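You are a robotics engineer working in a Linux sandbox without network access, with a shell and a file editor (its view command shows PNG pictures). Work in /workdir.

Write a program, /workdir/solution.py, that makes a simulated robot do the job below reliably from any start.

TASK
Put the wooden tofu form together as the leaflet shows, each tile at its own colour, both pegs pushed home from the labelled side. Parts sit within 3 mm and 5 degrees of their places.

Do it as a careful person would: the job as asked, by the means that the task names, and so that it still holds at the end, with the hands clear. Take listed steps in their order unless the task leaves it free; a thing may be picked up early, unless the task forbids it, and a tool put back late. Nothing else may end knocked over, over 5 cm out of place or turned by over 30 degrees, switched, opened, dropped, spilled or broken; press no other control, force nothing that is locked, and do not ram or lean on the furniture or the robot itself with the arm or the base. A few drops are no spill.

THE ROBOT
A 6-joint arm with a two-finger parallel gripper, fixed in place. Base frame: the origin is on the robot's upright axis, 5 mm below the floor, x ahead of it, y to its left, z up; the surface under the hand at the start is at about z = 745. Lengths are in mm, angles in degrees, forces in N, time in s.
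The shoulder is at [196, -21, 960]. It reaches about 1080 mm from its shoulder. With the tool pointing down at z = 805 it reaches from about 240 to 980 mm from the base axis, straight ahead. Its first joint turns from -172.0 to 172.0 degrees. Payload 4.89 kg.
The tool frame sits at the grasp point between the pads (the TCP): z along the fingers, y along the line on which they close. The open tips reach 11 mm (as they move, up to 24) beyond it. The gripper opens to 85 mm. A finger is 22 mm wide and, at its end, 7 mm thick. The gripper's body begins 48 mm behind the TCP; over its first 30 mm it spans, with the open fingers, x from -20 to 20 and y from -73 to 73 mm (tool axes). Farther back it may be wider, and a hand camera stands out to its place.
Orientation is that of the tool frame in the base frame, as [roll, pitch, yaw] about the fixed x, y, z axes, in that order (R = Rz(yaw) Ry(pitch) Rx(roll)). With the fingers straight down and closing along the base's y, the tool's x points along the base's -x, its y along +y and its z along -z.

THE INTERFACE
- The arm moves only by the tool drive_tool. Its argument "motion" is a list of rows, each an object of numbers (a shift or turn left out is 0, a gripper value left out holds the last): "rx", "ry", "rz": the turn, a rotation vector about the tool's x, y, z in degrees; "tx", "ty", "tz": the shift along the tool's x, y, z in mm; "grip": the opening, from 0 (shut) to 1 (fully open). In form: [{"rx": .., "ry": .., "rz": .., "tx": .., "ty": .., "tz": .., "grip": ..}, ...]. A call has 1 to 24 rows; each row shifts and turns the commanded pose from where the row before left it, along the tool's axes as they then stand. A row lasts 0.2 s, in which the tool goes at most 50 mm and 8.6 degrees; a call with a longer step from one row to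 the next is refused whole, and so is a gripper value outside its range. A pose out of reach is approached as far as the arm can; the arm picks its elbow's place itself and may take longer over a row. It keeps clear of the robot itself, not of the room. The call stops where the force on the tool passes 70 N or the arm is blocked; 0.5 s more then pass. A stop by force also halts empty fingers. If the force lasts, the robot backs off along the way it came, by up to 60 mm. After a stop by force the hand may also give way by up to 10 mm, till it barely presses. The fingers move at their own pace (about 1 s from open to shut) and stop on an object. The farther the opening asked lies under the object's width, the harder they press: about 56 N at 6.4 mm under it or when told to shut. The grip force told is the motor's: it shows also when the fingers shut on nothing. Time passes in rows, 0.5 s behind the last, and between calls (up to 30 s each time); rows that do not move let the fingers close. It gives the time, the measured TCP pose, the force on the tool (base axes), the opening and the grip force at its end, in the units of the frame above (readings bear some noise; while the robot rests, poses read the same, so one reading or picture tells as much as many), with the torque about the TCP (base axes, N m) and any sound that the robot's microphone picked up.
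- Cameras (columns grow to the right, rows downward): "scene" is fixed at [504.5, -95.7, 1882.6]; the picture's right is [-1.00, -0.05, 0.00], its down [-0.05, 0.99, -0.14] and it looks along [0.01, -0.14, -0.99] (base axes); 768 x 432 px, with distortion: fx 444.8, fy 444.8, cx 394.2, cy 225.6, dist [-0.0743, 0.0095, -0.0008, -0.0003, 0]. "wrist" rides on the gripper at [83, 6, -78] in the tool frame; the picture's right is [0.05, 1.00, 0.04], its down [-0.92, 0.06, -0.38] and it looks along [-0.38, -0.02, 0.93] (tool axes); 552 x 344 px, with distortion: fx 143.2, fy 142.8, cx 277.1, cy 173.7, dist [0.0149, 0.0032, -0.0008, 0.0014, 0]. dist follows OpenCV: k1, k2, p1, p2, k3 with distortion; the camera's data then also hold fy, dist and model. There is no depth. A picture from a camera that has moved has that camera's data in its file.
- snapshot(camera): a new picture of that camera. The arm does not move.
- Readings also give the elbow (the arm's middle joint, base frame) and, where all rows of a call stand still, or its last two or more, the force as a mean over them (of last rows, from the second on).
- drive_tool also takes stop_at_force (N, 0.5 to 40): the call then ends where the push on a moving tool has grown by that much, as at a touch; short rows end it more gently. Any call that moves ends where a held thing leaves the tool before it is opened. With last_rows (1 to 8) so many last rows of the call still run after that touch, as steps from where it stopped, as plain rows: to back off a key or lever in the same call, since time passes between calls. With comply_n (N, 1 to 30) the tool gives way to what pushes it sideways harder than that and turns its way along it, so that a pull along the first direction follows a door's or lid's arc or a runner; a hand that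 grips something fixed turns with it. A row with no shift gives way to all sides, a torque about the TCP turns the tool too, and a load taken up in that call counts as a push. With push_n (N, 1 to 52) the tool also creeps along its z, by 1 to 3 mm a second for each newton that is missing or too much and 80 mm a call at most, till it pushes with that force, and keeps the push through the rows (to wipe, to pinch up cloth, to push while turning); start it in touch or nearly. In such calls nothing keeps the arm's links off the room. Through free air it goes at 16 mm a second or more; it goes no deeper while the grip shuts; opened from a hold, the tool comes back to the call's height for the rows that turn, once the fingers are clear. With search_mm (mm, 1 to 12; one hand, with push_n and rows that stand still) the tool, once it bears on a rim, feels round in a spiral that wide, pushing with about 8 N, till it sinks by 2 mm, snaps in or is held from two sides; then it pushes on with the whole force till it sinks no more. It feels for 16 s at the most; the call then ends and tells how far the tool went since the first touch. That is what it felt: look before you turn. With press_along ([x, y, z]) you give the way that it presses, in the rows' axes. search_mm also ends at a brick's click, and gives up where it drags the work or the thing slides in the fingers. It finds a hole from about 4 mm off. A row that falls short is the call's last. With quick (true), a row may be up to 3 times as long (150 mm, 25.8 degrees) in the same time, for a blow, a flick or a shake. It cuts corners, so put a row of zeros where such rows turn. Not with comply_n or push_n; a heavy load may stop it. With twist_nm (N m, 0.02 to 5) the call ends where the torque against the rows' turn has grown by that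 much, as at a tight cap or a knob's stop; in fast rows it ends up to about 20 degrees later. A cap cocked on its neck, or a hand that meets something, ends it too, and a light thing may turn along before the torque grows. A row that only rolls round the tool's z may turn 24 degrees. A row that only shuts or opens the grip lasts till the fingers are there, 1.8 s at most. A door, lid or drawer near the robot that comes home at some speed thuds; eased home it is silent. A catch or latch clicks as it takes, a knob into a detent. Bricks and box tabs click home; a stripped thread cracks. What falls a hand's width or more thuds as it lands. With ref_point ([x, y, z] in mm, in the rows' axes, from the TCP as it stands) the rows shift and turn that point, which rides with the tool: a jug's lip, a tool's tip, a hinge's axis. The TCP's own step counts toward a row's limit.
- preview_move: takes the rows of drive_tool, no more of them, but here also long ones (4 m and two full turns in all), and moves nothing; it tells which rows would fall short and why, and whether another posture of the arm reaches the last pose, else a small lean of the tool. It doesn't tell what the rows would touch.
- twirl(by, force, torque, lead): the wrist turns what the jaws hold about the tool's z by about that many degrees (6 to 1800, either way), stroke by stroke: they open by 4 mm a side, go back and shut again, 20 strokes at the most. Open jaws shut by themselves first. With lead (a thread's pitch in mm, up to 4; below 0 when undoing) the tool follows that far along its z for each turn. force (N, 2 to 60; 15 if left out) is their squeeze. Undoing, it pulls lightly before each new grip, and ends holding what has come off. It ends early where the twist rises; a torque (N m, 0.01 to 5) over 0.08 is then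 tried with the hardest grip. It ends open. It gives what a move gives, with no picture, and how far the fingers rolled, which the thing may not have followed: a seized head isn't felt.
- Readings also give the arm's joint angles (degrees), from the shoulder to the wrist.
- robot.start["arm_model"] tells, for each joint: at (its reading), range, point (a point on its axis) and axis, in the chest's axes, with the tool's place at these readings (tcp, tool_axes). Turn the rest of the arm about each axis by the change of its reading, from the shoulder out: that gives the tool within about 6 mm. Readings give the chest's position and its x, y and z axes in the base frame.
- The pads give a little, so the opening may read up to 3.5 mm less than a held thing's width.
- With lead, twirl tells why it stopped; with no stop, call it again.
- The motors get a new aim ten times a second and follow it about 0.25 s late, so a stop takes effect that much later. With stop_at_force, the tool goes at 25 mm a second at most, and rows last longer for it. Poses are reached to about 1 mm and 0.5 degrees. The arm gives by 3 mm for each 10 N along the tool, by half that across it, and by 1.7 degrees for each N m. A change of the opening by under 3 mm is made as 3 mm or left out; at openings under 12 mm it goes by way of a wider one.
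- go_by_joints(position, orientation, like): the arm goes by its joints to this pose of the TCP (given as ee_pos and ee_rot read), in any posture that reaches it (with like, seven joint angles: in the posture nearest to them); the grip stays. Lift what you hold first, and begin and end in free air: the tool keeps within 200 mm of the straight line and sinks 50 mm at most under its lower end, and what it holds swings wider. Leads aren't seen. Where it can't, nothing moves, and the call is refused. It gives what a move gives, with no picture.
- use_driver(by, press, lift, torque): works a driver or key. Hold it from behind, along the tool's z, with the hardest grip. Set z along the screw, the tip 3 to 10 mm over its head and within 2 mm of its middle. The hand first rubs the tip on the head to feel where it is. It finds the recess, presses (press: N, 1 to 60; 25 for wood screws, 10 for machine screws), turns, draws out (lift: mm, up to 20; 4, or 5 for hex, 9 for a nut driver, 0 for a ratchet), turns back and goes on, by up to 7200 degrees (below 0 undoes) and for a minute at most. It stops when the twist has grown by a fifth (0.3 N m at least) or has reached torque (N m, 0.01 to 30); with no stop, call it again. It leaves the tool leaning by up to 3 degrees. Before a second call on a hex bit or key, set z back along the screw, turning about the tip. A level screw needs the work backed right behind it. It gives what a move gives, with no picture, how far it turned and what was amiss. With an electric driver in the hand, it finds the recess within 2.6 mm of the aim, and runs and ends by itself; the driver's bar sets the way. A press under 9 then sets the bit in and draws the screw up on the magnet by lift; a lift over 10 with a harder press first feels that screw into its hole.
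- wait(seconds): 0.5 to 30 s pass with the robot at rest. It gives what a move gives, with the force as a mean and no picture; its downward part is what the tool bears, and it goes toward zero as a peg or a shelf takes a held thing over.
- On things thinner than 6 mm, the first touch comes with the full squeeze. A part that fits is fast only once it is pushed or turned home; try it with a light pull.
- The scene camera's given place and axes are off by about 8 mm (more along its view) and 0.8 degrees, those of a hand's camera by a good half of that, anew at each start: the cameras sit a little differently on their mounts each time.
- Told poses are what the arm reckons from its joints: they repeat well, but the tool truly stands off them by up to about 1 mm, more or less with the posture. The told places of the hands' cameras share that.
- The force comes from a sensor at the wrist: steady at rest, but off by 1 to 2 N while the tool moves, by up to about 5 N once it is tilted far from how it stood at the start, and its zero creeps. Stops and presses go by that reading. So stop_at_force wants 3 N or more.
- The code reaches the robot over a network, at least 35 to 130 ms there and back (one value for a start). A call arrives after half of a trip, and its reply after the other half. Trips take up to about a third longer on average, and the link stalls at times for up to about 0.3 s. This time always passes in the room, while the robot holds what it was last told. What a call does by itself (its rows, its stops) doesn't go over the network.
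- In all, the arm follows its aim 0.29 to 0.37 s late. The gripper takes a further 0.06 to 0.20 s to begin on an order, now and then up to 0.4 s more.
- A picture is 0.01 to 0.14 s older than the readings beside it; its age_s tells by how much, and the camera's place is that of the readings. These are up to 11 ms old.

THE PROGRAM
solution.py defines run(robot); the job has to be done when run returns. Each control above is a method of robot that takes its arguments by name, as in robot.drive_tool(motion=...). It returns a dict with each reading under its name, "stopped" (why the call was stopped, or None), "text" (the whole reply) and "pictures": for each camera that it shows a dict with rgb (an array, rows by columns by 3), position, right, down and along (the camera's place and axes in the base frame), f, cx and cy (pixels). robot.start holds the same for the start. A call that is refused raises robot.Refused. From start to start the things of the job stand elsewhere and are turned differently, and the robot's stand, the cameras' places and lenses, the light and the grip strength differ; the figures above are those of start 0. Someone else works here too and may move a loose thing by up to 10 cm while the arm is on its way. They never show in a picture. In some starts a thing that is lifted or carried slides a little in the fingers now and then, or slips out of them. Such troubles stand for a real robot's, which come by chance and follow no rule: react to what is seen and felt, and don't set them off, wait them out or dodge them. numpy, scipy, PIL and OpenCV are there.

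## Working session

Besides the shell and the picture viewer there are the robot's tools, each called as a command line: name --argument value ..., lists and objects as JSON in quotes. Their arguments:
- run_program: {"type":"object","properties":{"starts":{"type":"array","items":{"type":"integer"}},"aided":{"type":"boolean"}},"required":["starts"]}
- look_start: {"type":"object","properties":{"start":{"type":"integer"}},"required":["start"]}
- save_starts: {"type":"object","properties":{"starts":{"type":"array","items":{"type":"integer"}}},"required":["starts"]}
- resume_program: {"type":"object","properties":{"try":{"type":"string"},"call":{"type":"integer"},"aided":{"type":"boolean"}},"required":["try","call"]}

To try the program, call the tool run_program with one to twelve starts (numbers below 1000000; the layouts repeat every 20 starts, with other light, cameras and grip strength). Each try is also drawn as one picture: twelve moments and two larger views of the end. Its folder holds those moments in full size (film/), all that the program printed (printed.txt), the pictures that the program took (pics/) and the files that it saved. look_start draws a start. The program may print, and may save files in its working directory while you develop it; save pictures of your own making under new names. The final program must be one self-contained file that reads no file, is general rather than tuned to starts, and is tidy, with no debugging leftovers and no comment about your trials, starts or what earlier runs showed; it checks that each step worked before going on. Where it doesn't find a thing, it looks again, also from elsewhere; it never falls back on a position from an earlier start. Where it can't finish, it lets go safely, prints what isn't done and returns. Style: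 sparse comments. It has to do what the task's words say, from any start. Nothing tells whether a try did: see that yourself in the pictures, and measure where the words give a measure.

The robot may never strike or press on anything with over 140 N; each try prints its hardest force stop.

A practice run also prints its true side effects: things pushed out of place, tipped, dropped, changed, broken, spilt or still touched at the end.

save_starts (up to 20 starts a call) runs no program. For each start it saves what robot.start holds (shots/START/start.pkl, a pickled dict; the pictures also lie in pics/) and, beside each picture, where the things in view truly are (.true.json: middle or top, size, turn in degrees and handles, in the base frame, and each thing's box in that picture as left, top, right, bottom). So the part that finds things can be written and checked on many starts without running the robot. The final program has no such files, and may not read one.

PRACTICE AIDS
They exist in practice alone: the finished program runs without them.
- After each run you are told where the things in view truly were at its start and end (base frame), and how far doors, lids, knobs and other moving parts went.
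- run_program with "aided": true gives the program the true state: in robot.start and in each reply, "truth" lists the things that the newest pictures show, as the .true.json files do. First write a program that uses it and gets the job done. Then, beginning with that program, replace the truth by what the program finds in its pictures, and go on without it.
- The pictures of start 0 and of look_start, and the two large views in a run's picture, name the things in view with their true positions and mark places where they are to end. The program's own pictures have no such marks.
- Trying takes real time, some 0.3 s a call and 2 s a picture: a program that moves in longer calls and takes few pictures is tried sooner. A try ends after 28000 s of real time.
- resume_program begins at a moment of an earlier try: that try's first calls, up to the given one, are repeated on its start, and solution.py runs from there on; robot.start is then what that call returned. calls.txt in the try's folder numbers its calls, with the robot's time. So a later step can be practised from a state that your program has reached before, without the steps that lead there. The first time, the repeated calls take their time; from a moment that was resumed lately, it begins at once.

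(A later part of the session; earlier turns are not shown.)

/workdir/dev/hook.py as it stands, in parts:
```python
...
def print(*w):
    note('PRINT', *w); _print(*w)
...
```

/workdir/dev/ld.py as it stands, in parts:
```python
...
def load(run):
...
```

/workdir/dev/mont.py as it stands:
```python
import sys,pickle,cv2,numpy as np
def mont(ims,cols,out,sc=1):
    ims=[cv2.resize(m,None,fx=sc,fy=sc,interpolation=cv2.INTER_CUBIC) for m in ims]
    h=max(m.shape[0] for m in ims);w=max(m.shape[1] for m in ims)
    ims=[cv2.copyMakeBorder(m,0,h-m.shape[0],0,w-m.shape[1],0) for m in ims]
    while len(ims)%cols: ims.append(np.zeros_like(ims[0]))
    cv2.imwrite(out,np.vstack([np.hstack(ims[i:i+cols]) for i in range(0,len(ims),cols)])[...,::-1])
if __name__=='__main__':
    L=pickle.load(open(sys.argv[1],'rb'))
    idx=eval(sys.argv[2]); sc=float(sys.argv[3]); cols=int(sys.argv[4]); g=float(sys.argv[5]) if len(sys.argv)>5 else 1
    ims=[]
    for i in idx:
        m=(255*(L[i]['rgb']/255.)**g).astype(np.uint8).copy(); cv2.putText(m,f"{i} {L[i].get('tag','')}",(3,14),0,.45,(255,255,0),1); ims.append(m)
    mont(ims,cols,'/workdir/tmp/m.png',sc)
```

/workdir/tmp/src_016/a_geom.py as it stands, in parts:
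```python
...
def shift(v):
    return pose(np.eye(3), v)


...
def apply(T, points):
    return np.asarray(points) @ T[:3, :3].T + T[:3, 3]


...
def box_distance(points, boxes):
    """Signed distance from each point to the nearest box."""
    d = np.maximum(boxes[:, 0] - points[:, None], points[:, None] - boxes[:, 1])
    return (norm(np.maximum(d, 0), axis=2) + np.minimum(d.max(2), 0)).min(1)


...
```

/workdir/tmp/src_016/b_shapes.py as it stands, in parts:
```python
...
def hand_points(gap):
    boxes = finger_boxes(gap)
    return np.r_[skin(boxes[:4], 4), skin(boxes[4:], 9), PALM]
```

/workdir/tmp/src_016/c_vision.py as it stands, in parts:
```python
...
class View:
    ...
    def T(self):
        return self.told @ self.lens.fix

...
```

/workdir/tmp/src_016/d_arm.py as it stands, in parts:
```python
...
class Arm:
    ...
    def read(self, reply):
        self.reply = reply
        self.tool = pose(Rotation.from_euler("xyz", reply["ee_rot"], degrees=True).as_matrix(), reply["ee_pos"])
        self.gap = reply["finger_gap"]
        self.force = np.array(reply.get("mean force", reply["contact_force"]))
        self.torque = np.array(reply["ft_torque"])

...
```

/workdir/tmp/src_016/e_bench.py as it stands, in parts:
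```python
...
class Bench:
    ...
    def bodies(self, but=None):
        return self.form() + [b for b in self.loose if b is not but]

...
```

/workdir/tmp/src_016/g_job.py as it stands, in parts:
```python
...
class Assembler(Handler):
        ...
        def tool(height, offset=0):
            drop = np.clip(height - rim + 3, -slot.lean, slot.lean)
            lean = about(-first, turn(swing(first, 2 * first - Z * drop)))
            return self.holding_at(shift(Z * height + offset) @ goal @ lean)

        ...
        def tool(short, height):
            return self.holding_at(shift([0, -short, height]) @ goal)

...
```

View /workdir/tmp/o.png

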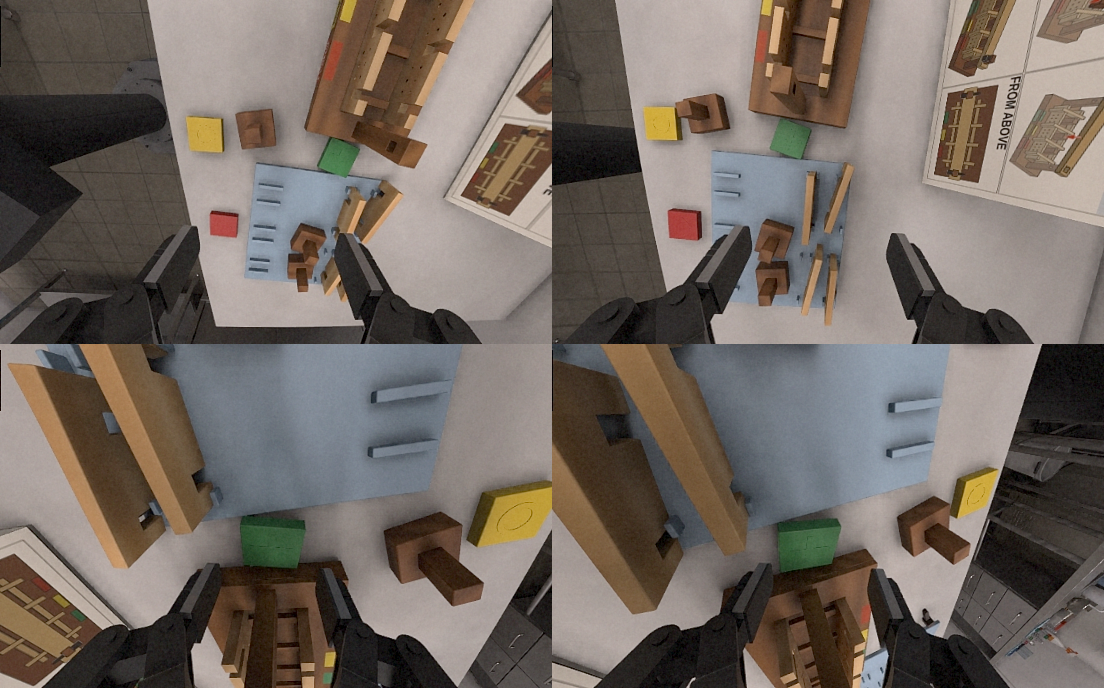

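```bash
cd /workdir && cat src/b_shapes.py && cat src/d_arm.py && cat dev/hook.py dev/resume.py dev/ld.py
```

```text
# ---------------------------------------------------------------- shapes

OPEN = 85.0
TRAY = 8.0
RIBS = (-90, -30, 30, 90)
CELLS = (-60, 0, 60)
POSTS = (-128, 128)
TILE_COLOURS = ("green", "yellow", "red")

# Solids and cut-outs at the kit's nominal size; the scale of the kit at hand is measured.
DRAWINGS = {
    "base": ([box(290, 140, 0, 20)] + [box(290, 34.5, 0, 26, y=y) for y in (-52.75, 52.75)]
             + [box(34.5, 140, 0, 26, x) for x in (-127.75, 127.75)]
             + [box(10, 49, 0, 26, x) for x in RIBS] + [box(22, 16, 0, 130, x) for x in POSTS],
             [box(10, 16, 106.2, 116.3, x) for x in POSTS]),
    "side": ([box(220, 10, 0, 50)], [box(11, 10, 28, 50, x) for x in RIBS]),
    "cross": ([box(100, 10, 0, 44)], [box(11, 10, 0, 22.5, x) for x in (-30, 30)]),
    "tile": ([box(48.5, 48.5, 0, 12)], []),
    "block": ([box(48.5, 48.5, 0, 22), box(18, 18, 0, 58)], []),
    "bar": ([box(300, 36, 0, 16)], [box(23, 17, 0, 16, x) for x in POSTS]),
    "peg": ([box(16, 18, 0, 18, y=-19), box(9, 50, 0, 9, y=-3), box(4.4, 6, 0, 9, y=25)], []),
}
PERIOD = {"base": 180, "side": 180, "cross": 180, "tile": 90, "block": 90, "bar": 180, "peg": 360}
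WOOD = {"base": "dark", "side": "light", "cross": "light", "block": "dark", "bar": "light", "peg": "black"}


def voxels(solids, cuts):
    boxes = np.array(solids + cuts, float)
    lines = [np.unique(boxes[:, :, k]) for k in range(3)]
    middles = np.stack(np.meshgrid(*[(a[1:] + a[:-1]) / 2 for a in lines], indexing="ij"), -1)[..., None, :]
    inside = ((middles > boxes[:, 0]) & (middles < boxes[:, 1])).all(-1)
    return lines, inside[..., :len(solids)].any(-1) & ~inside[..., len(solids):].any(-1)


def cover(lines, full):
    """A few boxes that together fill the voxels."""
    left, boxes = full.copy(), []
    while left.any():
        lo = np.argwhere(left)[0]
        hi = lo + 1
        for k, step in enumerate(np.eye(3, dtype=int)):
            while hi[k] < full.shape[k] and full[tuple(map(slice, lo, hi + step))].all():
                hi = hi + step
        left[tuple(map(slice, lo, hi))] = False
        boxes.append([[lines[k][end[k]] for k in range(3)] for end in (lo, hi)])
    return np.array(boxes)


def creases(lines, full):
    """The voxels' edges, as (start, end, normal of one face, normal of the other, convex)."""
    edges = []
    for k in range(3):
        i, j = [a for a in range(3) if a != k]
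        cells = np.pad(np.moveaxis(full, k, 2), 1).astype(int)
        quad = np.stack([cells[:-1, :-1], cells[:-1, 1:], cells[1:, :-1], cells[1:, 1:]], -1)
        code = (quad @ [1, 2, 4, 8]) * (quad.sum(-1) % 2)
        for a, b in np.argwhere(code.any(2)):
            stops = np.flatnonzero(np.diff(code[a, b]))
            for first, last in zip(stops, stops[1:]):
                q = quad[a, b, last]
                if q.sum() % 2:
                    ends = np.zeros((2, 3))
                    ends[:, i], ends[:, j], ends[:, k] = lines[i][a], lines[j][b], lines[k][[first, last]]
                    edges.append((*ends, np.eye(3)[i] * (q @ [1, 1, -1, -1]), np.eye(3)[j] * (q @ [1, -1, 1, -1]),
                                  q.sum() == 1))
    return edges


def label_edges():
    frame = np.array([[-20, -70, 26.1], [-20, -55.8, 26.1], [20, -55.8, 26.1], [20, -70, 26.1]])
    return [(a + X * x, b + X * x, Z, np.cross(unit(b - a), Z) - Z, False) for x in CELLS for a, b in zip(frame, frame[1:])]


def tapered(edges):
    """Gives the peg its pointed tip."""
    kept = [e for e in edges if e[0][1] != 22]
    return kept + [(np.array([4.5 * s, 22, z]), np.array([2.2 * s, 28, z]), unit(np.array([6 * s, 2.3, 0])), up, True)
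                   for s in (-1, 1) for z, up in ((0, -Z), (9, Z))]


class Shape:
    """A part's boxes and sample points on its edges and faces."""

    def __init__(self, kind, scale):
        self.kind, self.scale = kind, scale
        grid = voxels(*DRAWINGS[kind])
        self.solids = np.array(DRAWINGS[kind][0], float) * scale
        self.boxes = cover(*grid) * scale
        self.corners = corners(self.solids)
        self.size = np.ptp(self.corners, axis=0)
        self.centre = Z * (26 * scale if kind == "base" else self.size[2] / 2)
        self.skin = skin(self.boxes, 7)
        edges = creases(*grid) + (label_edges() if kind == "base" else [])
        bevel = {"side": 0, "bar": 0.05, "cross": 0.1, "tile": 0.3, "block": 0.3, "peg": 0.35}.get(kind, 0.2)
        rows = []
        for number, (a, b, one, other, convex) in enumerate(tapered(edges) if kind == "peg" else edges):
            step = np.clip(norm(b - a) / 20, 1.7, 5)
            for p in np.linspace(a, b, max(4, int(norm(b - a) / step) + 1))[1:-1]:
                rows.append(np.r_[p * scale, unit(b - a), one, other, convex, number])
        rows = np.array(rows)
        self.sharp, self.along, self.one, self.other = np.split(rows[:, :12], 4, 1)
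        self.convex, self.edge = rows[:, 12] > 0, rows[:, 13]
        self.painted = (self.one * self.other).sum(1) < -0.5
        self.points = self.sharp - (self.one + self.other) * self.convex[:, None] * bevel


class Body:
    """A part at a pose."""

    def __init__(self, shape, T, colour=None):
        self.shape, self.T = shape, T
        self.kind = shape.kind
        self.colour = colour or WOOD[shape.kind]
        self.score = self.merit = 0.0
        self.relief_below = np.inf

    def at(self, T):
        twin = Body(self.shape, T, self.colour)
        twin.relief_below = self.relief_below
        return twin

    def turned(self, v):
        return self.at(self.T @ about(self.shape.centre, turn(v)))

    @property
    def centre(self):
        return apply(self.T, self.shape.centre)

    @property
    def foot(self):
        return apply(self.T, self.shape.corners)[:, 2].min()

    @property
    def top(self):
        return apply(self.T, self.shape.corners)[:, 2].max()

    @property
    def up(self):
        """The part's own axis that points most nearly upward."""
        row = self.T[2, :3]
        return np.sign(row) * (np.arange(3) == abs(row).argmax())

    @property
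    def tilt(self):
        return angle(self.up, self.T[2, :3])

    def levelled(self):
        return self.at(about(self.centre, turn(swing(self.T[:3, :3] @ self.up, Z))) @ self.T)

    def distance(self, points):
        """The least distance to the points, negative inside; 40 if they are farther than that."""
        local = apply(inv(self.T), points)
        near = (abs(local - Z * self.shape.size[2] / 2) < self.shape.size / 2 + 40).all(1)
        return min(40.0, box_distance(local[near], self.shape.boxes).min()) if near.any() else 40.0


def tip_reach(gap):
    """How far the finger tips reach beyond the TCP."""
    return 24.3 - 57 + np.sqrt(57 ** 2 - (gap / 2 - 5) ** 2)


def finger_boxes(gap):
    inner, tip = gap / 2, tip_reach(gap)
    knuckle = inner + 32
    one = [(11, inner, inner + 7.5, tip - 38, tip), (8, inner, inner + 12, tip - 38, tip - 9),
           (8, inner, inner + 16, tip - 38, tip - 18), (11, inner, inner + 23, tip - 38, tip - 30),
           (14, inner, knuckle, tip - 70, tip - 44), (14, 0, max(knuckle, knuckle / 2 + 35), -75, tip - 68),
           (14, 0, 69, -85, -64), (20, min(inner, 0.6 * inner + 3), inner + 14, -36, tip - 38),
           (20, min(inner, 6), inner + 14, -48, -36), (20, 0, inner + 14, -80, -48)]
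    return np.array([np.sort([[-x, s * y0, z0], [x, s * y1, z1]], 0) for x, y0, y1, z0, z1 in one for s in (-1, 1)])


PALM = skin(np.array([box(76, 86, -160, -58), box(50, 60, -125, -68, x=80), box(90, 90, -300, -160)], float), 12)


@functools.lru_cache(64)
def hand_points(gap):
    boxes = finger_boxes(gap)
    return np.r_[skin(boxes[:4], 4), skin(boxes[4:], 9), PALM]


# ---------------------------------------------------------------- arm


class Setback(Exception):
    """A step went wrong and has to be taken up again."""


def rows_along(path):
    return [dict(zip(("tx", "ty", "tz", "rx", "ry", "rz"), unscrew(inv(a) @ b).round(4).tolist()))
            for a, b in zip(path, path[1:])]


def apart(a, b):
    """The distance between two poses, with a degree counted as a millimetre."""
    return norm(unscrew(inv(a) @ b))


class Arm:
    """Moves the tool to poses in the base frame, and takes pictures."""

    def __init__(self, robot):
        self.robot = robot
        self.read(robot.start)
        self.aim = self.tool
        self.lens = Lens()
        self.mounts = [inv(self.tool) @ told_pose(robot.start["pictures"]["wrist"])]
        self.mount = self.mounts[0]
        model = robot.start["arm_model"]
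        joint, axis = np.array(model["point"]), np.array(model["axis"])
        flat = joint - np.outer((joint - joint[0]) @ axis[1], axis[1])
        along = np.array(model["tool_axes"])[2]
        self.shoulder = joint[0] + robot.start["chest position"]
        self.span = norm(flat[3] - flat[1]) + norm(flat[4] - flat[3])
        self.hand_length = (model["tcp"] - joint[5]) @ along
        wrist = model["tcp"] - along * self.hand_length
        self.side_offset = (wrist - joint[0]) @ axis[1]
        self.wrist_offset = norm(wrist - joint[5])

    def read(self, reply):
        self.reply = reply
        self.tool = pose(Rotation.from_euler("xyz", reply["ee_rot"], degrees=True).as_matrix(), reply["ee_pos"])
        self.gap = reply["finger_gap"]
        self.force = np.array(reply.get("mean force", reply["contact_force"]))
        self.torque = np.array(reply["ft_torque"])

    def posture(self, T):
        """The arm's heading, its spare reach and the last joint's roll at a tool pose."""
        wrist = apply(T, -Z * self.hand_length) - self.shoulder
        way = heading(wrist) - np.degrees(np.arcsin(self.side_offset / max(norm(wrist[:2]), 150)))
        left = turn(Z * way)[:3, 1]
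        out = unit(np.cross(T[:3, 2], left))
        spare = self.span - norm(wrist - left * self.side_offset - out * self.wrist_offset)
        return way, spare, heading([-T[:3, 0] @ out, -T[:3, 1] @ out])

    def wrist_points(self, T):
        """Points on the underside of the wrist's links at a tool pose."""
        left = turn(Z * self.posture(T)[0])[:3, 1]
        out = unit(np.cross(T[:3, 2], left))
        a, b = (v.reshape(-1, 1) for v in np.meshgrid(np.linspace(-0.5, 1.8, 14), np.linspace(-0.5, 1.5, 12)))
        return apply(T, -Z * self.hand_length) - a * out * self.wrist_offset - b * left * self.side_offset - Z * 60

    def reaches(self, T):
        _, left_over, roll = self.posture(T)
        inner = min(norm((apply(T, -Z * d) - self.shoulder)[:2]) for d in (0, self.hand_length))
        return left_over > 8 and abs(roll) < 168 and inner > 270

    def within_reach(self, T):
        inward = unit((self.shoulder - T[:3, 3]) * [1, 1, 0])
        for _ in range(40):
            if self.posture(T)[1] > 12:
                break
            T = shift(inward * 8) @ T
        return T

    def line(self, a, b, step=45):
        move = unscrew(inv(a) @ b)
        n = int(max(norm(move[:3]) / step, norm(move[3:]) / min(8, step))) + 1
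        return [a @ screw(move * i / n) for i in range(1, n + 1)]

    def arc(self, a, b, step=45, turn_step=8):
        """Poses from a to b that turn the hand the way round that its last joint allows."""
        ends = []
        for T in (a, b):
            lean = swing(-Z, T[:3, 2])
            way = self.posture(T)[0]
            yaw = heading(-(turn(-lean) @ T)[:3, 0])
            ends.append(np.r_[T[:3, 3], lean, way + wrap(yaw - way)])
        d = ends[1] - ends[0]
        n = int(max(norm(d[:3]) / step, (norm(d[3:6]) + abs(d[6])) / turn_step)) + 1
        return [shift(v[:3]) @ turn(v[3:6]) @ turn(Z * v[6]) @ DOWN for v in np.linspace(*ends, n + 1)[1:]]

    def can_follow(self, path):
        """Asks the robot whether it could go through the poses."""
        try:
            return "short by" not in self.robot.preview_move(motion=rows_along([self.aim] + path))["text"]
        except self.robot.Refused:
            return True

    def follow(self, path, gap=None, **options):
        """Drives through the poses. Returns why the arm stopped short, or None."""
        path = list(path) + [path[-1]]
        while path:
            path[:1] = self.line(self.aim, path[0], 48)
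            leg, path = [self.aim] + path[:24], path[24:]
            rows = rows_along(leg)
            if gap is not None:
                rows[0]["grip"] = float(np.clip(gap / OPEN, 0, 1))
            self.read(self.robot.drive_tool(motion=rows, **options))
            stopped = self.reply["stopped"]
            self.aim = leg[-1]
            if stopped:
                fine = [T for a, b in zip(leg, leg[1:]) for T in [a] + self.line(a, b, 0.4)]
                self.aim = min(fine, key=lambda T: norm((T - self.tool) * [100, 100, 100, 1]))
                self.aim = pose(self.aim[:3, :3], self.tool[:3, 3])
            if apart(self.aim, self.tool) > 3 and (stopped or norm(self.force) < 6):
                self.aim = self.tool
            if stopped:
                return stopped
        if not options and norm(self.force) < 3:
            self.aim = self.aim @ screw(0.25 * unscrew(inv(self.aim) @ self.tool))
        return None

    def move(self, T, step=45, **options):
        return self.follow(self.line(self.aim, T, step), **options)

    def align(self, T, point, way=-Z):
        """Nudges the tool till, seen along way, a point on it is where the pose T has it.

        The arm goes in steps of about 1 mm and half a degree, so the last fraction is made up by leaning.
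        """
        across = np.eye(3) - np.outer(way, way)
        for n in range(6):
            error = across @ (apply(self.tool, point) - apply(T, point))
            turned = unscrew(self.tool @ inv(T))[3:]
            lean = 0.5 * unit(np.cross(error, way))
            if abs(turned @ way) > 0.32:
                nudge = np.r_[0, 0, 0, -way * (turned @ way)]
            elif norm(error) < 0.22 + 0.05 * n:
                break
            elif norm(error) < 0.55 and norm(across @ turned + lean) < 0.85:
                nudge = np.r_[0, 0, 0, lean]
            else:
                nudge = -np.r_[error, 0.4 * across @ turned]
            self.aim = about(T[:3, 3], screw(-nudge)) @ self.aim
            self.move(T, stop_at_force=8)

    def grip(self, gap):
        self.read(self.robot.drive_tool(motion=[{"grip": float(np.clip(gap / OPEN, 0, 1))}, {}, {}]))

    def rest(self, rows=3):
        self.read(self.robot.drive_tool(motion=[{}] * rows))

    def facing(self, point, distance, way, dip):
        """The tool pose from which the camera sees a point along a heading, dip degrees downward."""
        ray = (self.mount @ turn(X * 4))[:3, 2]
        T = turn(Z * way) @ turn(Y * (dip - 90 + np.degrees(np.arctan2(-ray[0], ray[2])))) @ DOWN
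        return shift(point - apply(T, self.mount[:3, 3] + ray * distance)) @ T

    def picture(self):
        data = self.robot.snapshot(camera="wrist")["pictures"]["wrist"]
        self.mounts.append(inv(self.tool) @ told_pose(data))
        first = self.mounts[0]
        self.mount = first @ screw(np.median([unscrew(inv(first) @ m) for m in self.mounts[:30]], 0))
        return View(data, self.lens, told_pose(data) @ inv(self.mount), self.gap)




import pickle, time, traceback, zlib
np.set_printoptions(suppress=True, precision=2, linewidth=200)
_L = dict(log=[], notes=[], truth=None)
_job = [None]
def _cmp(b):
    tr = [t for t in _L['truth'] or [] if b.kind in t['name']]
    if not tr: return ''
    t = min(tr, key=lambda t: norm(t['centre'] - b.centre))
    return f"[vs truth {apply(b.T, Z * b.shape.size[2] / 2) - t['centre']} y{wrap(heading(b.T[:3, 0]) - t['yaw'], PERIOD[b.kind]):.1f} t{b.tilt:.0f}/{t['tilt']}]"
def note(*w):
    s = ' '.join(f'{x:.2f}' if isinstance(x, (float, np.floating)) else _cmp(x) if isinstance(x, Body) else str(x).replace('np.float64', '') for x in w)
    _L['notes'].append(f"{_job[0].arm.reply['clock']:.0f}s p{len(_L['log']) - 1} " + ' '.join(s.split()).join(['  ' * s.startswith(' '), '']))
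_print = print
def print(*w):
    note('PRINT', *w); _print(*w)
_picture = Arm.picture
def _pic(self):
    v = _picture(self); j = _job[0]
    f = lambda b: (b.kind, b.colour, b.T, b.shape.scale)
    _L['log'].append(dict(v.data, tool=v.tool, gap=v.gap, fix=self.lens.fix, white=self.lens.white, hue=dict(self.lens.hue), truth=_L['truth'],
                          bodies=[f(b) for b in j.bodies()], held=j.held and f(j.held), tag='', scores=[b.score for b in j.loose], filled=[s.filled for s in j.slots], width=j.width))
    _L['ground'] = j.ground and vars(j.ground)
    return v
Arm.picture = _pic
class _Spy:
    def __init__(s, r): s.r = r; s.start = r.start; s.Refused = r.Refused
    def __getattr__(s, n):
        def call(**k):
            o = getattr(s.r, n)(**k)
            if o.get('truth') and n == 'snapshot': _L['truth'] = o['truth']
            for l in o['text'].splitlines():
                if 'sound' in l or 'heard' in l: note('SOUND', l)
            return o
        return call
_init = Bench.__init__
def _i(self, r): _job[0] = self; _init(self, r)
Bench.__init__ = _i
_run = run
def run(robot):
    t = time.time()
    try: _run(_Spy(robot))
    except Exception: print(traceback.format_exc()[-700:])
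    _print('filled', sum(s.filled for s in _job[0].slots), 'real', round(time.time() - t), 'cpu', round(time.process_time()))
    open('notes.txt', 'w').write('\n'.join(_L['notes']) + '\n')
    for l in _L['log']: l['rgb'] = None
    pickle.dump(_L, open('log.pkl', 'wb'))
RESUME = None
if RESUME:
    def _assemble(self):
        l = pickle.loads(zlib.decompress(RESUME[0]))
        L = self.arm.lens; L.fix, L.white, L.hue = l['fix'], l['white'], l['hue']
        sc = l['bodies'][0][3]
        self.shapes = {k: Shape(k, sc) for k in DRAWINGS}
        B = [Body(self.shapes[k], T, c) for k, c, T, _ in l['bodies']]
        self.base = B[0]; self.table = self.base.foot
        self.slots = make_slots(self.shapes, TILE_COLOURS)
        for s, f in zip(self.slots, l['filled']): s.filled = f
        self.loose = B[1 + sum(l['filled']):]
        for b, s in zip(self.loose, l['scores']): b.score = s
        self.ground = Ground.__new__(Ground); vars(self.ground).update(l['ground']); self.width = l['width']
        if l['held']: self.held = Body(self.shapes[l['held'][0]], l['held'][2], l['held'][1])
        _extra(self)
    def _extra(self): pass
    Assembler.survey = _assemble
# usage: resume.py RUN PICTURE_INDEX : builds dev solution that takes its state from that picture; prints the call number
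import sys,pickle,glob,os,zlib
os.system('sh /workdir/dev/build.sh dev')
run=sorted(glob.glob(f'/workdir/runs/{sys.argv[1]}*'))[0];d=pickle.load(open(run+'/log.pkl','rb'));i=int(sys.argv[2])
pics=sorted(glob.glob(run+'/pics/*_wrist.png'),key=lambda p:int(os.path.basename(p).split('_')[0]))[-len(d['log']):]
l={k:d['log'][i][k] for k in ('fix','white','hue','bodies','held','scores','filled','width')};l['ground']=dict(d['ground'],rooms=(d['ground']['rooms']/4).round()*4)
s=open('/workdir/solution.py').read().replace('RESUME = None','RESUME = '+repr((zlib.compress(pickle.dumps(l)),)))
open('/workdir/solution.py','w').write(s+''.join(open(f).read() for f in sys.argv[3:]))
print(os.path.basename(run),[c for c in open(run+'/calls.txt') if 'snapshot' in c][i-len(d['log'])])
import os;os.environ['OMP_NUM_THREADS']='1'
import sys,pickle,time,glob
sys.path.insert(0,'/workdir/dev')
exec(''.join(open(f).read() for f in sorted(glob.glob('/workdir/src/*.py'))))
np.set_printoptions(suppress=True,precision=2,linewidth=170)
from mont import mont
def load(run):
    run=sorted(glob.glob(f'/workdir/runs/{run}*'))[0]
    d=pickle.load(open(run+'/log.pkl','rb'));pics=sorted(glob.glob(run+'/pics/*_wrist.png'),key=lambda p:int(os.path.basename(p).split('_')[0]))[-len(d['log']):]
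    lens=Lens();last=d['log'][-1];lens.fix,lens.white,lens.hue=last['fix'],last['white'],last['hue']
    V=[];sh={}
    def B(t):
        k=(t[0],t[3])
        if k not in sh: sh[k]=Shape(*k)
        return Body(sh[k],t[2],t[1])
    for l,p in zip(d['log'],pics):
        l['rgb']=cv2.imread(p)[...,::-1];v=View(l,lens,l['tool'],l['gap']);v.bodies=[B(t) for t in l['bodies']];v.held=l['held'] and B(l['held']);v.truth=l['truth'];v.file=p;V.append(v)
    return V
def overlay(v,bodies=None,sc=2,at=None,half=70):
    if bodies is None: bodies=v.bodies+([v.held.at(v.tool@v.held.T)] if v.held else [])
    m=cv2.resize((255*(v.image/255.)**.7).astype(np.uint8),None,fx=sc,fy=sc,interpolation=cv2.INTER_CUBIC)
    for b in bodies:
        P=apply(b.T,b.shape.sharp+.1*(b.shape.one+b.shape.other))
        for x,y in ((v.project(P[v.shows(P,bodies)])+.5)*sc-.5).round().astype(int): m[y,x]=(0,255,255)
    if at is not None:
        x,y=np.clip(v.project(at),half,v.size-half).astype(int)*sc;m=m[y-half*sc:y+half*sc,x-half*sc:x+half*sc]
    return m
def classes(v):
    C=dict(red=(255,0,0),yellow=(255,255,0),light=(255,190,130),dark=(130,50,20),green=(0,200,0),blue=(60,120,255),black=(255,0,255),bare=(120,120,120))
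    return np.clip(sum(v.mask(k)[...,None]*np.array(c) for k,c in C.items()),0,255).astype(np.uint8)
if __name__=='__main__':
    V=load(sys.argv[1]);sc=int(os.environ.get('SC',2))
    mont([overlay(V[int(i)],[] if os.environ.get('RAW') else None,sc) for i in sys.argv[2:]],int(os.environ.get('C',2)),'/workdir/tmp/o.png',1)
```

```bash
cd /workdir && cat > tmp/a.py <<'E'
exec(open('dev/ld.py').read().split("if __name__")[0])
V=load('016_start3')
for i,off in ((63,[-3.6,-.14,-12]),(66,[-1.86,-.39,-13.46]),(69,[-3.42,.19,-12.2]),(75,[0,0,0])):
    v=V[i];T=shift(-Z*35)@v.tool
    for name,U in (('target',T),('stop',T@shift(off))):
        P=hand_points(63);W=apply(U,P)
        for b in v.bodies:
            d=box_distance(apply(inv(b.T),W),b.shape.boxes)
            d=d.min(1) if d.ndim>1 else d
            if d.min()<15: print(i,name,b.kind,d.min().round(1),P[d.argmin()],apply(inv(b.T),W[d.argmin()]))
E
python3 tmp/a.py
```

```text
63 target base 4.7 [-38.   0. -58.] [139.51  -3.6   87.79]
63 target cross 10.0 [ 20.   -45.5  -28.12] [58.22 -2.27 45.13]
63 target tile 7.3 [-11.    31.5   13.97] [10.33 30.86 11.64]
63 stop base 2.4 [-38.   0. -58.] [137.2   -3.29 100.1 ]
63 stop cross 14.5 [ 20.   -45.5  -20.23] [61.28 -3.07 49.6 ]
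63 stop tile 7.9 [11.   31.5  17.77] [-9.56 30.72 14.81]
66 target base 14.1 [-38.   0. -92.] [148.94  -5.34 121.17]
66 target cross 1.8 [ 20.   -45.5  -20.23] [43.67  2.26 44.48]
66 target tile 7.2 [  0.   -31.5   13.97] [-20.71 -30.77   9.33]
66 stop base 12.3 [-38.     0.   -80.67] [147.11  -4.65 123.25]
66 stop cross 6.5 [ 11.   -39.    17.77] [54.97  5.72 19.62]
66 stop tile 10.4 [  3.67 -31.5   17.77] [-23.74 -31.13  18.68]
69 target base 5.7 [-38.   0. -58.] [140.55  -2.54  88.57]
69 target cross 9.4 [ 20.   -45.5  -28.12] [57.46 -1.92 45.6 ]
69 target tile 7.8 [ 11.   -31.5   17.77] [-10.51 -31.3    2.43]
69 stop base 3.7 [-38.   0. -58.] [138.46  -2.36 101.07]
69 stop cross 14.1 [ 20.   -45.5  -20.23] [60.36 -2.43 50.26]
69 stop tile 8.4 [ 11.   -31.5   17.77] [-10.35 -31.15  15.1 ]
75 target base 8.5 [-38.    32.25 -58.  ] [143.32  -8.02  97.74]
75 target cross 6.1 [ 20.   -29.77 -36.  ] [54.44 -2.01 44.11]
75 target cross 2.9 [ 14.   -66.75 -50.23] [31.63  4.3  45.56]
75 target tile 6.6 [-11.   -31.5   17.77] [  9.79 -30.13   0.27]
75 stop base 8.5 [-38.    32.25 -58.  ] [143.32  -8.02  97.74]
75 stop cross 6.1 [ 20.   -29.77 -36.  ] [54.44 -2.01 44.11]
75 stop cross 2.9 [ 14.   -66.75 -50.23] [31.63  4.3  45.56]
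75 stop tile 6.6 [-11.   -31.5   17.77] [  9.79 -30.13   0.27]
```

```bash
cd /workdir && cat >> tmp/a.py <<'E'
for i,off in ((63,[-3.6,-.14,-12]),(66,[-1.86,-.39,-13.46]),(69,[-3.42,.19,-12.2]),(72,[-1.55,-.11,-13.64]),(75,[0,0,0])):
    v=V[i];U=shift(-Z*35)@v.tool@shift(off);b=v.bodies[0]
    print(i,apply(inv(U)@b.T,np.array([[139,-8,130],[139,8,130],[117,0,130]])*b.shape.scale).round(0).tolist())
E
python3 tmp/a.py | tail -5; ls runs/016_start3/film; sed -n '/^ *2[0-9][0-9] /p' runs/016_start3/calls.txt | awk '$0 ~ /4[45][0-9]\./' | head -8 | cut -c1-250
```

```text
63 [[-42.0, 4.0, -84.0], [-45.0, -11.0, -83.0], [-65.0, 0.0, -81.0]]
66 [[-50.0, 5.0, -84.0], [-52.0, -10.0, -84.0], [-72.0, 1.0, -84.0]]
69 [[-43.0, 6.0, -83.0], [-46.0, -9.0, -82.0], [-66.0, 2.0, -80.0]]
72 [[-50.0, 5.0, -84.0], [-52.0, -10.0, -84.0], [-72.0, 1.0, -85.0]]
75 [[-49.0, 42.0, -83.0], [-52.0, 28.0, -88.0], [-71.0, 38.0, -83.0]]
00_0s.png
01_52s.png
02_100s.png
03_159s.png
04_224s.png
05_351s.png
06_532s.png
07_834s.png
08_975s.png
09_1204s.png
10_1409s.png
11_1719s.png
235 441.1 s drive_tool
236 442.9 s drive_tool
237 448.8 s drive_tool
238 448.8 s snapshot
239 450.2 s drive_tool
240 452.4 s drive_tool
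241 453.7 s drive_tool
242 455.2 s drive_tool
```

```bash
cd /workdir && python3 -c "
import cv2,numpy as np
a=[cv2.imread('runs/016_start3/film/'+f) for f in ('00_0s.png','01_52s.png','11_1719s.png')]
print(a[0].shape)
h,w=a[0].shape[:2];s=w/320
c=[(270,55),(115,125),(120,50)]
o=[cv2.resize(m[max(0,int((y-10)*s)-70):max(0,int((y-10)*s)-70)+140,int(x*s)-70:int(x*s)+70],None,fx=3,fy=3,interpolation=cv2.INTER_CUBIC) for m,(x,y) in zip(a,c)]
cv2.imwrite('tmp/o.png',(255*(np.hstack(o)/255.)**.55).astype(np.uint8))"
```

```text
(400, 640, 3)
```

View /workdir/tmp/o.png

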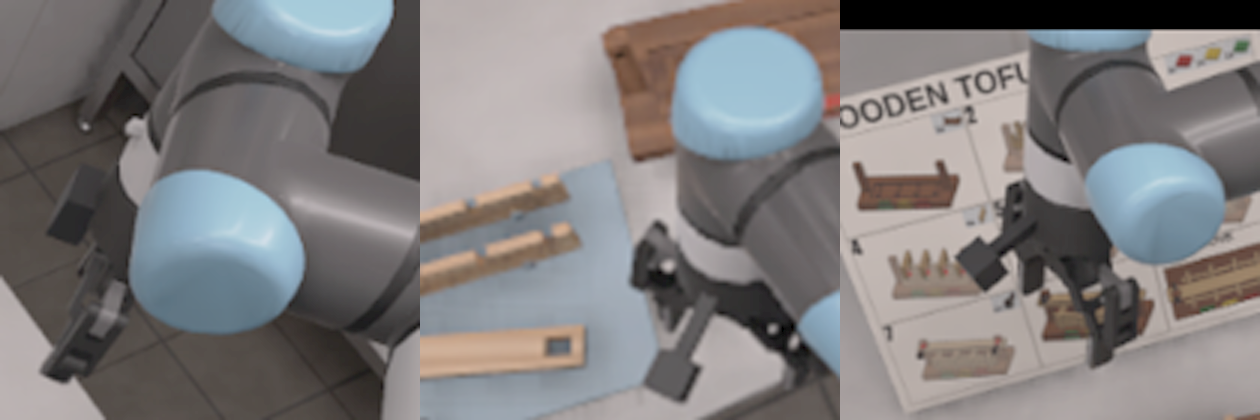

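```bash
cd /workdir && ls runs/016_start3; for r in runs/016_*; do echo $r; awk '/locking peg/{f=1} f' $r/notes.txt | grep "inspect\|levelled\|PRINT" | cut -c1-150; done
```

```text
calls.txt
film
film.png
log.pkl
notes.txt
pics
printed.txt
solution.py
runs/016_start10
1096s p129   inspect 0.96 [-0.49 -0.31 -0.77 0.65 -0.12 -0.39] [vs truth [-0. 0.81 -1.14] y-0.3 t1/0]
1194s p141   inspect 0.92 [ 0.85 -0.02 -0.28 0.72 -0.83 0.38] [vs truth [-0.49 0.37 -0.67] y0.4 t1/0]
1200s p143   inspect 0.91 [-0.05 0.16 -0.02 0.17 -0.43 0.33] [vs truth [ 0.08 0.57 -0.47] y0.3 t0/0]
1201s p143 PRINT The tofu form is put together.
runs/016_start12
1085s p126   inspect 0.76 [ 0.28 0.08 -0.07 -2.4 1.68 1.12] [vs truth [-0.39 0.34 0.05] y1.2 t3/4]
1100s p126   levelled -1 -1.31 [ 4. 1.2 10.9]
1110s p130   inspect 0.77 [-0.65 -0.48 -0.79 2.9 3.07 -1.04] [vs truth [ 1.06 0.75 -0.7 ] y-0.9 t4/2]
1123s p130   levelled 1 -0.76 [1.9 0.4 1.6]
1134s p134   inspect 0.83 [-0.2 -0.26 -0.44 -1.43 1.94 -0.32] [vs truth [0.27 0.23 0.69] y-0.2 t3/2]
1246s p143   inspect 0.85 [-0.04 -0.76 -0.28 -2.16 -1.08 -0.63] [vs truth [ 0.56 0.38 -0.25] y-0.4 t3/4]
1261s p143   levelled -1 -1.02 [1.1 0.7 1.3]
1272s p147   inspect 0.83 [ 0.28 -0.2 -0.07 1.98 -1.12 0.41] [vs truth [ 0.58 -0.13 -0.18] y0.5 t2/2]
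1277s p149   inspect 0.80 [-0.32 -0.14 -0. -0.66 1.75 0.02] [vs truth [-0.66 -0.15 0.17] y0.1 t2/0]
1279s p149 PRINT The tofu form is put together.
runs/016_start13
1076s p128   inspect 0.87 [ 0.32 -0. -0.14 -0.22 1.47 0.08] [vs truth [-0.19 0.31 -0.33] y0.1 t2/3]
1104s p131 PRINT locking peg: it slipped out of the fingers
1232s p144   inspect 0.82 [-0.3 0.41 0.5 -0.54 -3.03 0.02] [vs truth [ 0.49 1.09 -0.05] y0.4 t3/3]
1247s p144   levelled -1 -0.98 [-1.8 -2.4 13.5]
1257s p148   inspect 0.83 [ 0.23 -0.01 -1.17 1.3 -0.16 0.02] [vs truth [ 0.58 -0.18 -1.53] y0.4 t1/2]
1262s p150   inspect 0.85 [ 0.01 -0.18 -0.35 -0.23 0.93 0.21] [vs truth [-0.09 0.34 -0.94] y0.6 t1/3]
1264s p150 PRINT The tofu form is put together.
runs/016_start17
1196s p134   inspect 0.95 [-0.4 -1. -0.99 -2.81 1.82 -0.64] [vs truth [ 0.95 0.21 -0.39] y-0.4 t3/3]
1210s p134   levelled -1 -0.99 [0.2 0. 0.9]
1223s p138   inspect 0.93 [-0.06 -0.75 -0.68 1.59 0.66 0.44] [vs truth [-0.54 0.88 -0.14] y0.7 t2/2]
1343s p147   inspect 0.91 [ 0.34 -0.09 -0.23 0.47 -1.14 0.35] [vs truth [-0.71 0.44 -0.58] y-0.1 t1/1]
1348s p149   inspect 0.92 [ 0.09 -0.9 -0.54 1.34 -0.06 0.41] [vs truth [0.34 0.94 0.35] y0.0 t1/2]
1350s p149 PRINT The tofu form is put together.
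runs/016_start18
1037s p129   inspect 0.86 [ 0.39 0.2 0.12 0.28 0.91 -0.59] [vs truth [ 0.52 -0.18 0.25] y-0.1 t1/1]
1132s p142   inspect 0.78 [ 0.09 0.61 -0.38 0.42 -0.56 -0.22] [vs truth [ 0.02 0.81 -0.63] y0.2 t1/0]
1137s p144   inspect 0.83 [ 0.26 0.16 0.11 0.45 1.17 -0.7 ] [vs truth [ 0.36 -0.18 -0.04] y-0.1 t1/1]
1138s p144 PRINT The tofu form is put together.
runs/016_start19
1161s p143   inspect 0.85 [-0.65 -0.13 -0.87 0.21 1.68 -1.21] [vs truth [-0.3 -0.77 -1.03] y-1.3 t2/2]
1253s p155   inspect 0.79 [ 0. 0.32 0.07 0.54 -0.1 0.14] [vs truth [-0.3 0.17 0.03] y0.1 t1/0]
1257s p157   inspect 0.86 [-0.41 -0.36 -0.49 0.1 1.83 -1.07] [vs truth [-0.32 -0.2 -0.73] y-1.1 t2/1]
1259s p157 PRINT The tofu form is put together.
runs/016_start2
1106s p131   inspect 0.81 [-0.28 -0.24 -1.01 -0.8 2.14 1.28] [vs truth [-0.31 0.59 -1.38] y0.9 t2/4]
1119s p131   levelled -1 -0.65 [-1.7 2.4 13. ]
1131s p135   inspect 0.83 [-0.01 0.2 -0.59 1.42 -0.86 0.81] [vs truth [-0.06 -0.12 -1.14] y0.5 t2/2]
1240s p144   inspect 0.88 [ 0.36 0.3 -0.06 0.29 -1.68 0.37] [vs truth [-0.23 0.09 -0.35] y0.3 t2/2]
1246s p146   inspect 0.89 [-0.3 0.25 -0.9 1.6 -0.44 0.4 ] [vs truth [-0.24 -0.83 -1.53] y0.5 t2/2]
1248s p146 PRINT The tofu form is put together.
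runs/016_start3
1551s p168   inspect 0.88 [-0.12 -0.24 -0.79 -2.59 1.67 0.29] [vs truth [-0.13 -0.24 1.45] y-0.2 t3/3]
1565s p168   levelled -1 -1.46 [-1.8 2.3 12.6]
1577s p172   inspect 0.94 [-0. -0.25 -0.58 1.63 0.18 0.09] [vs truth [-0.55 0.58 1.24] y-0.4 t2/1]
1686s p181   inspect 0.89 [ 0.12 -0.19 1.26 -1.59 -3.27 0.44] [vs truth [-0.52 0.09 1.9 ] y0.3 t4/3]
1700s p181   levelled -1 -1.07 [-1.8 4.2 13.4]
1712s p185   inspect 0.90 [-0.1 -0.09 -0.19 1.41 -0.5 0.12] [vs truth [-1.05 0.27 1.54] y-0.1 t2/1]
1718s p187   inspect 0.92 [ 0.19 -0.48 -0.16 1.12 -1.95 0.65] [vs truth [-0.71 0.42 1.68] y0.4 t2/1]
1719s p187 PRINT The tofu form is put together.
runs/016_start5
1070s p125   inspect 0.95 [ 0.26 -0.65 0.15 -1.98 0.93 0.39] [vs truth [-0.49 0.93 -0.19] y-0.1 t2/3]
1180s p134   inspect 0.88 [ 0.48 -0.09 0.21 0.76 -2.7 0. ] [vs truth [-0.08 0.9 -0.49] y0.2 t3/2]
1191s p134   levelled -1 -1.11 [ 0.2 -0.9 11.1]
1202s p138   inspect 0.86 [ 0.43 0.13 0.22 2.14 -2.04 0.36] [vs truth [-0.29 0.84 -0.67] y0.5 t3/2]
1214s p138   levelled 1 -0.38 [ 0. -0.2 0.4]
1224s p142   inspect 0.88 [ 0.12 -0.14 0.05 -1.01 -0.85 -0.23] [vs truth [-0.04 1.25 -0.7 ] y-0.0 t1/1]
1229s p144   inspect 0.96 [ 0.17 -0.69 0.17 -1.52 0.67 0.45] [vs truth [-0.45 1.1 -0.18] y0.6 t2/3]
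1231s p144 PRINT The tofu form is put together.
runs/016_start7
1102s p134   inspect 0.86 [-0.78 0.05 -0.14 0.97 1.47 -1.51] [vs truth [1.14 0.06 0.5 ] y-1.7 t2/0]
1195s p145   inspect 0.94 [-0.88 -0.47 0.75 -1.16 -0.42 -0.39] [vs truth [ 0.6 -0.56 1.32] y-0.5 t1/3]
1199s p147   inspect 0.86 [-0.63 -0.03 -0.32 1. 1.54 -1.37] [vs truth [ 0.72 -0.65 0.4 ] y-1.5 t2/0]
1201s p147 PRINT The tofu form is put together.
```

```bash
cd /workdir && cat > dev/final.py <<'E'
import sys,pickle,glob,numpy as np
np.set_printoptions(suppress=True,precision=1,linewidth=200)
for r in sorted(glob.glob(f'/workdir/runs/{sys.argv[1]}*')):
    d=pickle.load(open(r+'/log.pkl','rb'));s=d['log'][-1]['bodies'][0][3]
    seats={'side':[(0,y,45) for y in(30,-30)],'tile':[(x,0,26) for x in(-60,0,60)],'cross':[(x,0,48) for x in(-90,-30,30,90)],'block':[(x,0,61) for x in(-60,0,60)],'press bar':[(0,0,98)],'peg':[(x,2,115.5) for x in(-128,128)]}
    res={}
    for l in d['log']:
        tr=l['truth'] or [];b=[t for t in tr if t['name']=='mould base']
        if not b: continue
        b=b[0];a=np.radians(b['yaw']);R=np.array([[np.cos(a),np.sin(a),0],[-np.sin(a),np.cos(a),0],[0,0,1]])
        for t in tr:
            for k,S in seats.items():
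                if k in t['name'] and 'mould tile' not in t['name']:
                    p=R@(np.array(t['centre'])-b['centre'])+[0,0,65*s]
                    for q in S:
                        if np.linalg.norm(p-np.array(q)*s)<15: res[k,q]=(p-np.array(q)*s,t['tilt'],(t['yaw']-b['yaw']+45)%90-45)
    print(r.split('/')[-1],len(res),' '.join(f"{k[-4:]} {max([np.linalg.norm(v[0]) for kk,v in res.items() if kk[0]==k],default=-1):.1f}/{max([np.hypot(v[1],v[2]) for kk,v in res.items() if kk[0]==k],default=-1):.1f}" for k in seats),*[v[0] for kk,v in res.items() if kk[0]=='peg'])
E
python3 dev/final.py 016
```

```text
016_start10 15 side 1.4/0.0 tile 1.1/0.0 ross 1.2/0.0 lock 1.3/0.0  bar 0.2/0.0 peg 0.6/0.0 [ 0.2 -0.5  0.1] [ 0.6 -0.3  0.1]
016_start12 15 side 0.9/0.0 tile 0.7/0.0 ross 0.7/0.0 lock 1.3/0.0  bar 1.3/0.0 peg 1.4/2.0 [-0.2 -1.4 -0.2] [ 0.8 -0.5 -0.2]
016_start13 15 side 0.2/0.0 tile 0.6/1.0 ross 1.7/0.0 lock 1.1/1.0  bar 1.2/1.0 peg 1.0/3.0 [-0.2 -0.6  0. ] [-0.8  0.6  0. ]
016_start17 15 side 1.5/0.0 tile 2.0/0.0 ross 1.7/0.0 lock 2.2/0.0  bar 1.1/1.0 peg 1.3/2.0 [ 0.5 -0.5 -1. ] [-0.3 -1.3 -0. ]
016_start18 15 side 0.8/1.0 tile 1.0/1.0 ross 2.1/1.0 lock 1.7/0.0  bar 1.2/1.0 peg 1.5/1.0 [ 0.2 -0.7  0.6] [0.6 1.3 0.6]
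016_start19 15 side 1.2/0.0 tile 0.6/0.0 ross 1.2/0.0 lock 1.8/0.0  bar 0.5/0.0 peg 1.0/1.0 [ 0.2 -0.9 -0.3] [ 0.2 -0.3 -0.3]
016_start2 15 side 0.8/0.0 tile 0.9/0.0 ross 0.9/0.0 lock 1.0/0.0  bar 1.2/0.0 peg 1.3/2.0 [-0.6 -1.1 -0. ] [ 0.3 -0.3 -0. ]
016_start3 15 side 1.2/0.0 tile 1.0/0.0 ross 0.9/0.0 lock 1.3/0.0  bar 1.0/0.0 peg 1.1/1.0 [ 0.5  0.  -1. ] [-0.1 -0.3 -1. ]
016_start5 15 side 0.8/0.0 tile 0.7/0.0 ross 0.9/0.0 lock 1.3/0.0  bar 1.5/0.0 peg 0.7/3.0 [ 0.4 -0.5 -0.3] [-0.2  0.5 -0.3]
016_start7 15 side 1.2/0.0 tile 1.6/1.0 ross 1.4/0.0 lock 1.3/0.0  bar 0.8/0.0 peg 1.3/3.0 [ 0.2 -0.2 -0.3] [-0.4 -1.2 -0.3]
```

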